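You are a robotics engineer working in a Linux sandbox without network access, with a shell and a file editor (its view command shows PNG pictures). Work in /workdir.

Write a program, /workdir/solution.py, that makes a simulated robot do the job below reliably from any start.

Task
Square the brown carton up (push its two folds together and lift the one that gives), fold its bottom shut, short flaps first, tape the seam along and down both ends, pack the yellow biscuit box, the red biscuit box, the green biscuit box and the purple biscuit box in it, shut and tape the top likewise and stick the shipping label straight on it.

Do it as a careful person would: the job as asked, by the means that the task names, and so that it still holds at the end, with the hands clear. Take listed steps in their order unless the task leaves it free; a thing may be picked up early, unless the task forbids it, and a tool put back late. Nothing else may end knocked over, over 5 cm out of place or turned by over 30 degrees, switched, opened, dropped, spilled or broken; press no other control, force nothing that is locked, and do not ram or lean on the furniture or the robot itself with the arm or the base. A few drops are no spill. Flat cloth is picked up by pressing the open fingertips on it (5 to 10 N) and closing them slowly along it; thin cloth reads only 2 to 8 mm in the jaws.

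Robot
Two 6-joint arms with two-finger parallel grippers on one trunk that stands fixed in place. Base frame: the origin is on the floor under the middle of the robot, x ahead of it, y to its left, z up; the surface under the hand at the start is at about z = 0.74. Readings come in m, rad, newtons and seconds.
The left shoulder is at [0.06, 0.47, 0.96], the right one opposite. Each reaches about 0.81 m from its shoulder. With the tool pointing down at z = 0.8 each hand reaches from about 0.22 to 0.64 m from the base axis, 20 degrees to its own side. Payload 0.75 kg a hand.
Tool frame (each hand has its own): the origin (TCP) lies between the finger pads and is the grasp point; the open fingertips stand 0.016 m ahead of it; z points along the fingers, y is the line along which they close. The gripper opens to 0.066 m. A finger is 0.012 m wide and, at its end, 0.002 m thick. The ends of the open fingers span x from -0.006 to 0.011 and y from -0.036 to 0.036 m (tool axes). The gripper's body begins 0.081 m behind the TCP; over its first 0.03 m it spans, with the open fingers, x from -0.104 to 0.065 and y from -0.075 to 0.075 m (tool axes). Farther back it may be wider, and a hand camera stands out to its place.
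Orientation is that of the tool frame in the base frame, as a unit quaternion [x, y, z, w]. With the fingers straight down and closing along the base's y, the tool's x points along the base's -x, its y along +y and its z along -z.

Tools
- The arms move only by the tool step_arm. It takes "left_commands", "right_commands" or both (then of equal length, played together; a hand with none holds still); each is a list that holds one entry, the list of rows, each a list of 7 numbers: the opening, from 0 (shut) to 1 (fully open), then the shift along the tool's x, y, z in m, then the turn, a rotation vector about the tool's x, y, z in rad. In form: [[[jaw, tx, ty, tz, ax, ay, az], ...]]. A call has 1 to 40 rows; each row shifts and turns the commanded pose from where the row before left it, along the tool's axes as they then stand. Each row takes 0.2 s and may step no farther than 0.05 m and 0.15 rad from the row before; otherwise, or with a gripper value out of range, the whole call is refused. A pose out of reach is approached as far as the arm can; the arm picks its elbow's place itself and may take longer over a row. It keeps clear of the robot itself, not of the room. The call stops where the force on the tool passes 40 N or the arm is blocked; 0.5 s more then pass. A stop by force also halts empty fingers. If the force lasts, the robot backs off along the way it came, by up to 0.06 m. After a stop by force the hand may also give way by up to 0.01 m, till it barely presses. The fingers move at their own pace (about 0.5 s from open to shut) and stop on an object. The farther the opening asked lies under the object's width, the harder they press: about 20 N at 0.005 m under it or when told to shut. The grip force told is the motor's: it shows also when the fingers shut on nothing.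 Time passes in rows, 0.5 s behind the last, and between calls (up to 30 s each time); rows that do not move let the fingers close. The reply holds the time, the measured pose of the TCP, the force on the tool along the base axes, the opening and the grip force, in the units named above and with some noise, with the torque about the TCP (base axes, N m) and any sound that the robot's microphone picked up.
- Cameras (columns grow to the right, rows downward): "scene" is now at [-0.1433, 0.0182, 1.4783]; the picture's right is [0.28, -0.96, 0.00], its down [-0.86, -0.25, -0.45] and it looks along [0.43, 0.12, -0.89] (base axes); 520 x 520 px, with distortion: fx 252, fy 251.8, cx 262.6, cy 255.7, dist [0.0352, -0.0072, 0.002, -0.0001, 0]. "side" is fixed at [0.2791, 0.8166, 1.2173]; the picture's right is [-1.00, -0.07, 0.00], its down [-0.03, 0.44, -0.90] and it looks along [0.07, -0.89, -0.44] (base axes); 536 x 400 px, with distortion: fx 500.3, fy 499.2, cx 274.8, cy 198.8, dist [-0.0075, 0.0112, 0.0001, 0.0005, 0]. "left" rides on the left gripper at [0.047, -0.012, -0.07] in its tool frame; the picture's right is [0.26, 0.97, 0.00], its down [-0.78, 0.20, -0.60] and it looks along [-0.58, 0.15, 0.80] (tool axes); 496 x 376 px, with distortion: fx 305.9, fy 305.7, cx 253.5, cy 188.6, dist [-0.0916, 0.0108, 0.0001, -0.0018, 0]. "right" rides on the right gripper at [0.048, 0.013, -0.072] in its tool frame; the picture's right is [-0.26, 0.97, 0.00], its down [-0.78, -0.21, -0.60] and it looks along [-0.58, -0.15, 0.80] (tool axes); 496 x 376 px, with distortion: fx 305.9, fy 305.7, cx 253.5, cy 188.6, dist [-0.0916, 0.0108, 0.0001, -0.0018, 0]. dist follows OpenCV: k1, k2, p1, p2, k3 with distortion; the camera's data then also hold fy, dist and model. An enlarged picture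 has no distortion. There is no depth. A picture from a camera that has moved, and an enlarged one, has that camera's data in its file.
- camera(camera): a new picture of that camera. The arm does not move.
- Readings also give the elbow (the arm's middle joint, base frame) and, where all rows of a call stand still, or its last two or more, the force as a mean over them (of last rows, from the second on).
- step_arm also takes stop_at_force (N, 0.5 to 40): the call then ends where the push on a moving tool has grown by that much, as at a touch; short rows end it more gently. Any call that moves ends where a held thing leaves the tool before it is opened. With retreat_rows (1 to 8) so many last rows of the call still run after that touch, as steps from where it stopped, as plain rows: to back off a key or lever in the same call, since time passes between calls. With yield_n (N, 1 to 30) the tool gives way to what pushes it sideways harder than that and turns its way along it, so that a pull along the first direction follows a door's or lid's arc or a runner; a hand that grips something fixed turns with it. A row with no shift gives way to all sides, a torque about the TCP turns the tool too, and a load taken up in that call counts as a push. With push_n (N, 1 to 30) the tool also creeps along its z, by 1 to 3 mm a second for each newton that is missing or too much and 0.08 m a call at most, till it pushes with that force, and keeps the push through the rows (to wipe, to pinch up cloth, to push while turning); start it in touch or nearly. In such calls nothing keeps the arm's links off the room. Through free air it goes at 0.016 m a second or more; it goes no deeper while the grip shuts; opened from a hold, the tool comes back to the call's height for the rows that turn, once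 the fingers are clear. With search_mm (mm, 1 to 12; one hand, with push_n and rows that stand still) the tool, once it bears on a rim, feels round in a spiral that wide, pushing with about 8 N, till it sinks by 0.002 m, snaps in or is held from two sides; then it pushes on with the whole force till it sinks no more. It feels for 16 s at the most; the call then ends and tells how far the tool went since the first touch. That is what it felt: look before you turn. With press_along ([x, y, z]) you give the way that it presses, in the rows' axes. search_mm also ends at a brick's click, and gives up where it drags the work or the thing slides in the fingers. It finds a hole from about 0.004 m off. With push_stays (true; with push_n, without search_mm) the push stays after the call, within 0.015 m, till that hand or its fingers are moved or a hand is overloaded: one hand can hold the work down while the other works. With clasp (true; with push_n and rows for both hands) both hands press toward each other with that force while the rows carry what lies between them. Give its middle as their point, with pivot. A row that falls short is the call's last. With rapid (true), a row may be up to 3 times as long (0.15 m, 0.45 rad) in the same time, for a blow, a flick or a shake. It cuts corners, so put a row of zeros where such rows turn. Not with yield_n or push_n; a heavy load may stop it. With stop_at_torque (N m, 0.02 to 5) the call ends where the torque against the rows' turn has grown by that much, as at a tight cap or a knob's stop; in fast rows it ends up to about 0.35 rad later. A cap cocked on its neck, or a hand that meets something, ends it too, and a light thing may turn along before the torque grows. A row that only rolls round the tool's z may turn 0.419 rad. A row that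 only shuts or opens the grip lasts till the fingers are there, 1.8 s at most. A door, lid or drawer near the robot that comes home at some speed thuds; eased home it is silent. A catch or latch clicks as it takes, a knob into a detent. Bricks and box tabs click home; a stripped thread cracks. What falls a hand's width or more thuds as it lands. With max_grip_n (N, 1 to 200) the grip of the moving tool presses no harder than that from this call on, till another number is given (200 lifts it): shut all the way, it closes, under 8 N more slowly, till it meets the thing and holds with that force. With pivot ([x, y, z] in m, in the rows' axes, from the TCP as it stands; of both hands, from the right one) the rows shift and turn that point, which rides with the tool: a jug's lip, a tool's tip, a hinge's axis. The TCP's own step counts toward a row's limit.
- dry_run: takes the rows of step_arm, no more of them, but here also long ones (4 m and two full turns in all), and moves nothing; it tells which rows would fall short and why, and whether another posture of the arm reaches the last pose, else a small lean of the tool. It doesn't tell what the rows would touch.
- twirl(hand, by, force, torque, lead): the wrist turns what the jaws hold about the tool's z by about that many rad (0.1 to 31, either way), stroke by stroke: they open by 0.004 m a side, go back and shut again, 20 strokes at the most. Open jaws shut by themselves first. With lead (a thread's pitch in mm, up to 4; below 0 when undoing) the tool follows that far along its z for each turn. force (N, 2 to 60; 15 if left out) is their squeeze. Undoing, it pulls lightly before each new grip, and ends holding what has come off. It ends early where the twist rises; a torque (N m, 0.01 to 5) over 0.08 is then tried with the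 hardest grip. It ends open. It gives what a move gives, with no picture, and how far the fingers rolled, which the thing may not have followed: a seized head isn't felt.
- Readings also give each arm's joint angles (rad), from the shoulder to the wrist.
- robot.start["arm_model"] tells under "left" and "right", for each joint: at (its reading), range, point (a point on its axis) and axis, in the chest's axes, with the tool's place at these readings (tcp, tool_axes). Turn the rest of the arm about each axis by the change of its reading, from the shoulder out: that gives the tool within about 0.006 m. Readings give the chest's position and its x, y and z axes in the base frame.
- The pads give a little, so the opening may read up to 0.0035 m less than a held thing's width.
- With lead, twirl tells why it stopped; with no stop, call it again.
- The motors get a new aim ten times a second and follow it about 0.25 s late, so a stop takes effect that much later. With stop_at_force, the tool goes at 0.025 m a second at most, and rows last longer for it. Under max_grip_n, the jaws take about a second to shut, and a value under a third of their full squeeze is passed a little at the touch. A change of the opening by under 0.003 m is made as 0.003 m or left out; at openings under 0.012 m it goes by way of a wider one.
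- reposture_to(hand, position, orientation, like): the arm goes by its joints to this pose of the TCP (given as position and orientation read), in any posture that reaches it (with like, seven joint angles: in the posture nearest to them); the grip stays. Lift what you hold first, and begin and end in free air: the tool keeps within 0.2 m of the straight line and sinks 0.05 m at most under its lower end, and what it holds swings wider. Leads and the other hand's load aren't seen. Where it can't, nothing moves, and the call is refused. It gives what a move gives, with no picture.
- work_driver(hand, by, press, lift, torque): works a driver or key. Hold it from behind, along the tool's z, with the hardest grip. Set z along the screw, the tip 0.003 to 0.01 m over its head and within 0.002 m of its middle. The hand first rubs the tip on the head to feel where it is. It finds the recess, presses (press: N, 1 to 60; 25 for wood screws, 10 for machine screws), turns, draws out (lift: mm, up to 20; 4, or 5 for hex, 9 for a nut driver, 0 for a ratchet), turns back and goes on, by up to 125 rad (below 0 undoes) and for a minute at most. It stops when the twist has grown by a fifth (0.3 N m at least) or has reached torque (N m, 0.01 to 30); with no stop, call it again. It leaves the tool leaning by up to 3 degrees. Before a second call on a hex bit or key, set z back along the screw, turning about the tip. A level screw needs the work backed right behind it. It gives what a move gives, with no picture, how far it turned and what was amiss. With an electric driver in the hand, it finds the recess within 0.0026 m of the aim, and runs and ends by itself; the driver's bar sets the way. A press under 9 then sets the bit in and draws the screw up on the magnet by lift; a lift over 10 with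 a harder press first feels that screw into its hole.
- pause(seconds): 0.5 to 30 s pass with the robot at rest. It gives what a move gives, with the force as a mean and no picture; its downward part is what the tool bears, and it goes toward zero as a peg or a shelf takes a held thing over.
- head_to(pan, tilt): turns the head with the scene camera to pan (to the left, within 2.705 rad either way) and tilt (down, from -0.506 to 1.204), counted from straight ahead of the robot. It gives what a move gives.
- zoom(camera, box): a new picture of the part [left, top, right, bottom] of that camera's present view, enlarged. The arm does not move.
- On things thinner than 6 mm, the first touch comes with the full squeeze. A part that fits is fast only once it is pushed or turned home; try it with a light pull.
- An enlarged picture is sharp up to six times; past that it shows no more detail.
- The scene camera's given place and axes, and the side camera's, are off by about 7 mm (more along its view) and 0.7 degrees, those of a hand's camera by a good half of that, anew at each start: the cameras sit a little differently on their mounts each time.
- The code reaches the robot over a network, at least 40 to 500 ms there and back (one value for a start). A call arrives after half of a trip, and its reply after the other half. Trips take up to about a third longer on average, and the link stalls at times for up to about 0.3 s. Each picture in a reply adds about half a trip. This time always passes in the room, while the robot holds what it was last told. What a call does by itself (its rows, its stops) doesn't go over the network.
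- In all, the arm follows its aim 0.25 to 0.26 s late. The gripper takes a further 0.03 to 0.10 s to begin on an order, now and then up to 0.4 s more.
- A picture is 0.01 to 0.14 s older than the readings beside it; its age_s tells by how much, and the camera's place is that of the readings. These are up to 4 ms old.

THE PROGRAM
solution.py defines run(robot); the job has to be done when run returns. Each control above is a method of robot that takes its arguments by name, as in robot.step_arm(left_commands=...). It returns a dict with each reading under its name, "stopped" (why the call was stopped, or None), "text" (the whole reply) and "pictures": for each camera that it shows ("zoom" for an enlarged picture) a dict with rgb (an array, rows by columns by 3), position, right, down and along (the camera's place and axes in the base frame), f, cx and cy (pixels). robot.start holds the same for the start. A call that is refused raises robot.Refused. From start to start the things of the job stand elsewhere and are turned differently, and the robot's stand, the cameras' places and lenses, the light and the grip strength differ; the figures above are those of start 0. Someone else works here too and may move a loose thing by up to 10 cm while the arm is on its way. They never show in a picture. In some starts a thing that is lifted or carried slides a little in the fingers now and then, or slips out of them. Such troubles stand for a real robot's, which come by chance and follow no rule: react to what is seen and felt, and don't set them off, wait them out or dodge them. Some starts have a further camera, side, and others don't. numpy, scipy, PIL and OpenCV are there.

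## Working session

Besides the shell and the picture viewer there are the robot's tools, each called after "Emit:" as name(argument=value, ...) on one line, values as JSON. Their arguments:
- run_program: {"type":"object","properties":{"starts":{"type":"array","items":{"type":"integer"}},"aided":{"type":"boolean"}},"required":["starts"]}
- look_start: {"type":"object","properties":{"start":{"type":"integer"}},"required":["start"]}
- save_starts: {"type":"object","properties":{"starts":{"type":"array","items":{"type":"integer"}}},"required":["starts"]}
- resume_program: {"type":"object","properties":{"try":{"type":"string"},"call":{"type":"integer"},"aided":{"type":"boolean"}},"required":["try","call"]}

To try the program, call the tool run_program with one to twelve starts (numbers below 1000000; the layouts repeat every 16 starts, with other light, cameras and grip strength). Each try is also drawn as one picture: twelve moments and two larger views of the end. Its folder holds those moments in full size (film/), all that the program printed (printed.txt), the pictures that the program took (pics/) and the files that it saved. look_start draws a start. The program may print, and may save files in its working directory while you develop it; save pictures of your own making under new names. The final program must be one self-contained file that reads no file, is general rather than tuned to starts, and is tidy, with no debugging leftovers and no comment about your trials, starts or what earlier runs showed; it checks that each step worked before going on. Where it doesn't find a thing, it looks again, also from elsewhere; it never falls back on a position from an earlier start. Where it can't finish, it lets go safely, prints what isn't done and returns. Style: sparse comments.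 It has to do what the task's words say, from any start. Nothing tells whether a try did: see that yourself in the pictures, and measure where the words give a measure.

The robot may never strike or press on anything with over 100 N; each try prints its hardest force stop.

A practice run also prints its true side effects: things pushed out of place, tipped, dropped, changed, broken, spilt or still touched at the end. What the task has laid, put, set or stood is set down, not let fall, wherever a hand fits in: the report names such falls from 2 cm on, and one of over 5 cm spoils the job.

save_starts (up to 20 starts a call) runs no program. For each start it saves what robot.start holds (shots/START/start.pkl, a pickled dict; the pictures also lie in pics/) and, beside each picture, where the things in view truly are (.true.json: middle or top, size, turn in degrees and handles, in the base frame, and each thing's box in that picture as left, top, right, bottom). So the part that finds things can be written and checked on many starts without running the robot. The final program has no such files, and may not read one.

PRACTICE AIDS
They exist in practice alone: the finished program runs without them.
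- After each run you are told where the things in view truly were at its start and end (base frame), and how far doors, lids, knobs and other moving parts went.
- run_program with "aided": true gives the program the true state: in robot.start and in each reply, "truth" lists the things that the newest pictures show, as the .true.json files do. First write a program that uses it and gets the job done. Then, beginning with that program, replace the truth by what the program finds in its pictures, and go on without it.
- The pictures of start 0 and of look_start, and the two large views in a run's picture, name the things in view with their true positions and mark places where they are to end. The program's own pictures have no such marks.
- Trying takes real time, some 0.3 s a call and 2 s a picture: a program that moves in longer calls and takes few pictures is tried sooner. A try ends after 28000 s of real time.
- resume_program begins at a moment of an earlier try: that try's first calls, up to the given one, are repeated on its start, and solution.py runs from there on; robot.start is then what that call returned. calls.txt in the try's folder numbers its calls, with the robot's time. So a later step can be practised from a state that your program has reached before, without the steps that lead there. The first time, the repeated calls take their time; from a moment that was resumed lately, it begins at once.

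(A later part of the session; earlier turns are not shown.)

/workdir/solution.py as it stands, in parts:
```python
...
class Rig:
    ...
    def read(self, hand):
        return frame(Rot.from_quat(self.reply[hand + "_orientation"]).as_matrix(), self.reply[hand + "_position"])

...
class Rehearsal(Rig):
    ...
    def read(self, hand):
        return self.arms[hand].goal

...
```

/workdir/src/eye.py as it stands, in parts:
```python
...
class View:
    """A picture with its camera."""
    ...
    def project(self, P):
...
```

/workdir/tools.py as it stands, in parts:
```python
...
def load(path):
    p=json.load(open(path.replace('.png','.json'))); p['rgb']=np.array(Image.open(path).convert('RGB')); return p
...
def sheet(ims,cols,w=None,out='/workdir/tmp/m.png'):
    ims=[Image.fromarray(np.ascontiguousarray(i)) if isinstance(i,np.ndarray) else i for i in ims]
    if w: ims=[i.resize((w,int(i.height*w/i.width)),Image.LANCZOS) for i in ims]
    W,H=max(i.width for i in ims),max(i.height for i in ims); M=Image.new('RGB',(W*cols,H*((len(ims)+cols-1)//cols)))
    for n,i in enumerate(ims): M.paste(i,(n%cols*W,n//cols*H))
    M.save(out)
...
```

View /workdir/tmp/m.png

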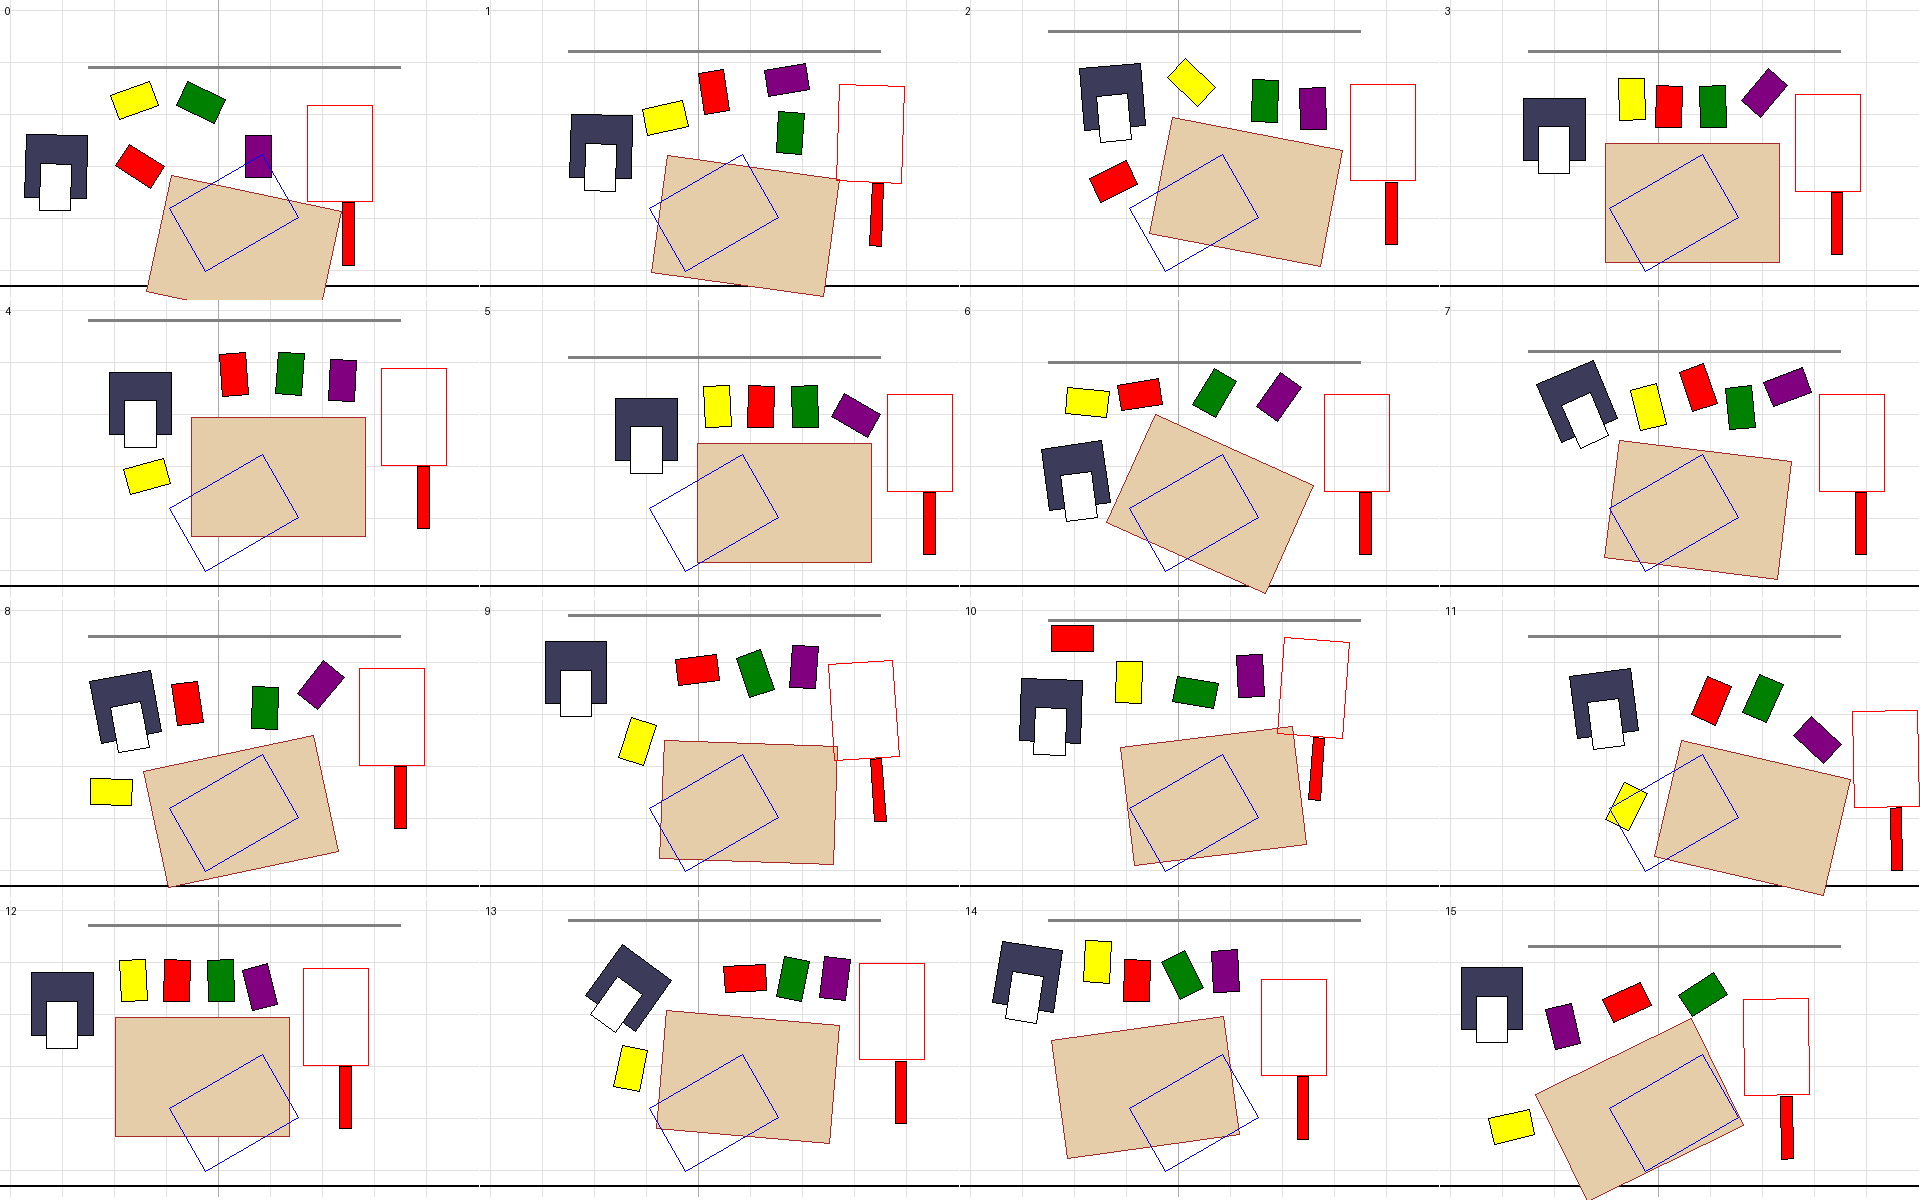

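```bash
cd /workdir && ls runs/076_start3 runs/076_start3/pics | head -70 | tr '\n' ' '; cut -c1-220 runs/076_start3/log.txt
```

```text
runs/076_start3: calls.txt cp_cut.pkl cp_taped.pkl film film.png log.txt pics printed.txt s00_taped_scene.png s00_taped_side.png solution.py  runs/076_start3/pics: 502_zoom.json 502_zoom.png 503_zoom.json 503_zoom.png 505_zoom.json 505_zoom.png 510_zoom.json 510_zoom.png 512_zoom.json 512_zoom.png 515_zoom.json 515_zoom.png 517_zoom.json 517_zoom.png 519_zoom.json 519_zoom.png 521_zoom.json 521_zoom.png 523_zoom.json 523_zoom.png 525_zoom.json 525_zoom.png 527_zoom.json 527_zoom.png 529_zoom.json 529_zoom.png 531_zoom.json 531_zoom.png 535_zoom.json 535_zoom.png 538_zoom.json 538_zoom.png 543_zoom.json 543_zoom.png 545_zoom.json 545_zoom.png 547_zoom.json 547_zoom.png 549_zoom.json 549_zoom.png 552_zoom.json 552_zoom.png 554_zoom.json 554_zoom.png 556_zoom.json 556_zoom.png 558_zoom.json 558_zoom.png 560_zoom.json 560_zoom.png 567_zoom.json 567_zoom.png 568_zoom.json 568_zoom.png 569_zoom.json 569_zoom.png 450 poised (0.145, 0.05, -20): lag [-3  1 -9] [0 1 2] o 0.0 21.8 box [ 0.377 -0.029  0.787] yaw 29 z[-0. -0.  1.] th 90.0 lb=90 bt=90 ft=90 lt=90 rt=90 psi 41 pry -1 roller [  0 143  48] lean -20  
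455 poised (0.135, -0.038, -8): lag [-2  1 -9] [-1  0  1] o 0.0 21.8 box [ 0.377 -0.029  0.787] yaw 29 z[-0. -0.  1.] th 90.0 lb=90 bt=90 ft=90 lt=90 rt=90 psi 41 pry -1 roller [ -1 137 -40] lean -9  
457 (0.06, -0.038, 3): lag [-2  1 -9] [ 17 -12  -2] o 0.0 23.0 box [ 0.377 -0.029  0.787] yaw 29 z[-0. -0.  1.] th 90.0 lb=90 bt=90 ft=90 lt=90 rt=90 psi 38 pry 5 roller [  3 116 -42] lean -6  heard: rip
459 (0.06, -0.004, 3): lag [-2  1 -9] [ 18 -11   1] o 0.0 23.0 box [ 0.377 -0.029  0.787] yaw 29 z[-0. -0.  1.] th 90.0 lb=90 bt=90 ft=90 lt=90 rt=90 psi 39 pry 5 roller [ -2 116 -11] lean -6  heard: rip
463 poised (0.1, 0.035, -8): lag [-2  1 -9] [-1 -1  0] o 0.0 21.8 box [ 0.377 -0.029  0.787] yaw 29 z[-0. -0.  1.] th 90.0 lb=90 bt=90 ft=90 lt=90 rt=90 psi 39 pry 0 roller [  1 103  34] lean -9  
465 (0.088, 0.012, -4): lag [-2  1 -9] [ 1 -2 -2] o 0.0 21.8 box [ 0.377 -0.029  0.787] yaw 29 z[-0. -0.  1.] th 90.0 lb=90 bt=90 ft=90 lt=90 rt=90 psi 40 pry -1 roller [ 0 86 14] lean -3  heard: rip
467 (-0.09, 0.012, -10): lag [-2  1 -9] [-1  0  3] o 0.0 21.8 box [ 0.377 -0.029  0.787] yaw 29 z[-0. -0.  1.] th 90.0 lb=90 bt=90 ft=90 lt=90 rt=90 psi 39 pry -1 roller [  0 -90  15] lean -10  heard: rip, rip, rip, rip
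469 (-0.095, 0.028, -15): lag [-2  1 -9] [-1  2 -1] o 0.0 21.8 box [ 0.377 -0.029  0.787] yaw 29 z[-0. -0.  1.] th 90.0 lb=90 bt=90 ft=90 lt=90 rt=90 psi 39 pry 0 roller [  1 -97  35] lean -15  
475 poised (-0.135, 0.03, -80): lag [-2  1 -9] [-1  1  1] o 0.0 22.2 box [ 0.377 -0.029  0.787] yaw 29 z[-0. -0.  1.] th 90.0 lb=90 bt=90 ft=90 lt=90 rt=90 psi 37 pry -3 roller [   1 -137   28] lean -80  
482 poised (-0.13, -0.006, -80): lag [-2  2 -9] [1 1 2] o 0.0 22.2 box [ 0.377 -0.029  0.787] yaw 29 z[-0. -0.  1.] th 90.0 lb=90 bt=90 ft=90 lt=90 rt=90 psi 37 pry -3 roller [   1 -131   -9] lean -80  
484 bear -0.115: lag [-2  2 -9] [ 2 -4  3] o 0.0 22.6 box [ 0.377 -0.028  0.787] yaw 29 z[ 0. -0.  1.] th 90.0 lb=90 bt=90 ft=90 lt=90 rt=90 psi 35 pry -5 roller [   4 -115  -21] lean -77  heard: rip
486 bear -0.110: lag [-2  2 -9] [1 0 2] o 0.0 22.6 box [ 0.377 -0.028  0.787] yaw 29 z[ 0. -0.  1.] th 90.0 lb=90 bt=90 ft=90 lt=90 rt=90 psi 35 pry -5 roller [   5 -116  -23] lean -76  
488 (np.float64(-0.11040536531702846), -0.027, -80): lag [-2  2 -9] [0 0 0] o 0.0 22.6 box [ 0.377 -0.028  0.787] yaw 29 z[ 0. -0.  1.] th 90.0 lb=90 bt=90 ft=90 lt=90 rt=90 psi 34 pry -5 roller [  10 -116  -42] lean -76
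491 (-0.2, 0.03, -55): lag [-2  3 -9] [-2  5  4] o 0.0 22.6 box [ 0.377 -0.028  0.787] yaw 29 z[ 0. -0.  1.] th 90.0 lb=90 bt=90 ft=90 lt=90 rt=90 psi 36 pry -4 roller [   4 -212   17] lean -53  heard: snap
## checkpoint cut: call 492
493 swung back: lag [-2  3 -9] [1 3 3] o 0.0 21.8 box [ 0.377 -0.028  0.787] yaw 29 z[ 0. -0.  1.] th 90.0 lb=90 bt=90 ft=90 lt=90 rt=90 psi 47 pry -1 roller [ -33 -408   11] lean 15  
495 nose: lag [-2  2 -9] [-3  0 -9] o 0.0 21.8 box [ 0.377 -0.028  0.787] yaw 29 z[ 0. -0.  1.] th 90.0 lb=90 bt=90 ft=90 lt=90 rt=90 psi 42 pry -3 roller [ -16 -426  -71] lean 21  
497 half: lag [-2  3 -9] [ 0  6 -1] o 0.0 21.8 box [ 0.377 -0.028  0.787] yaw 29 z[ 0. -0.  1.] th 90.0 lb=90 bt=90 ft=90 lt=90 rt=90 psi -26 pry -1 roller [ -16 -420  -67] lean 34  
499 laid: lag [-2  2 -9] [-2  1 -4] o 0.0 21.8 box [ 0.377 -0.028  0.787] yaw 29 z[ 0. -0.  1.] th 90.0 lb=90 bt=90 ft=90 lt=90 rt=90  
506 done: lag [ 4 -1  0] [-1  4 -2] o 0.0 52.6  
## checkpoint taped: call 508
```

```bash
cd /workdir && python3 - <<'E'
exec(open('tools.py').read())
ims=[]
for n in (502,503,510,515,523,527,535,538,543):
    p=load(f'runs/076_start3/pics/{n}_zoom.png'); print(n,round(p['f']),end='; ')
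    if p['f']<600 and len(ims)<3 and n in (502,510,515,535,538,543): v=View(p); u,w=v.project(np.array([.36,-.03,.93])).astype(int); ims.append(Image.fromarray(p['rgb'][max(0,w-130):w+130,u-130:u+130]))
ims.append(Image.open('runs/076_start3/s00_taped_scene.png'))
sheet(ims,2,560)
E
```

```text
502 727; 503 356; 510 727; 515 727; 523 727; 527 727; 535 727; 538 356; 543 727; 
```

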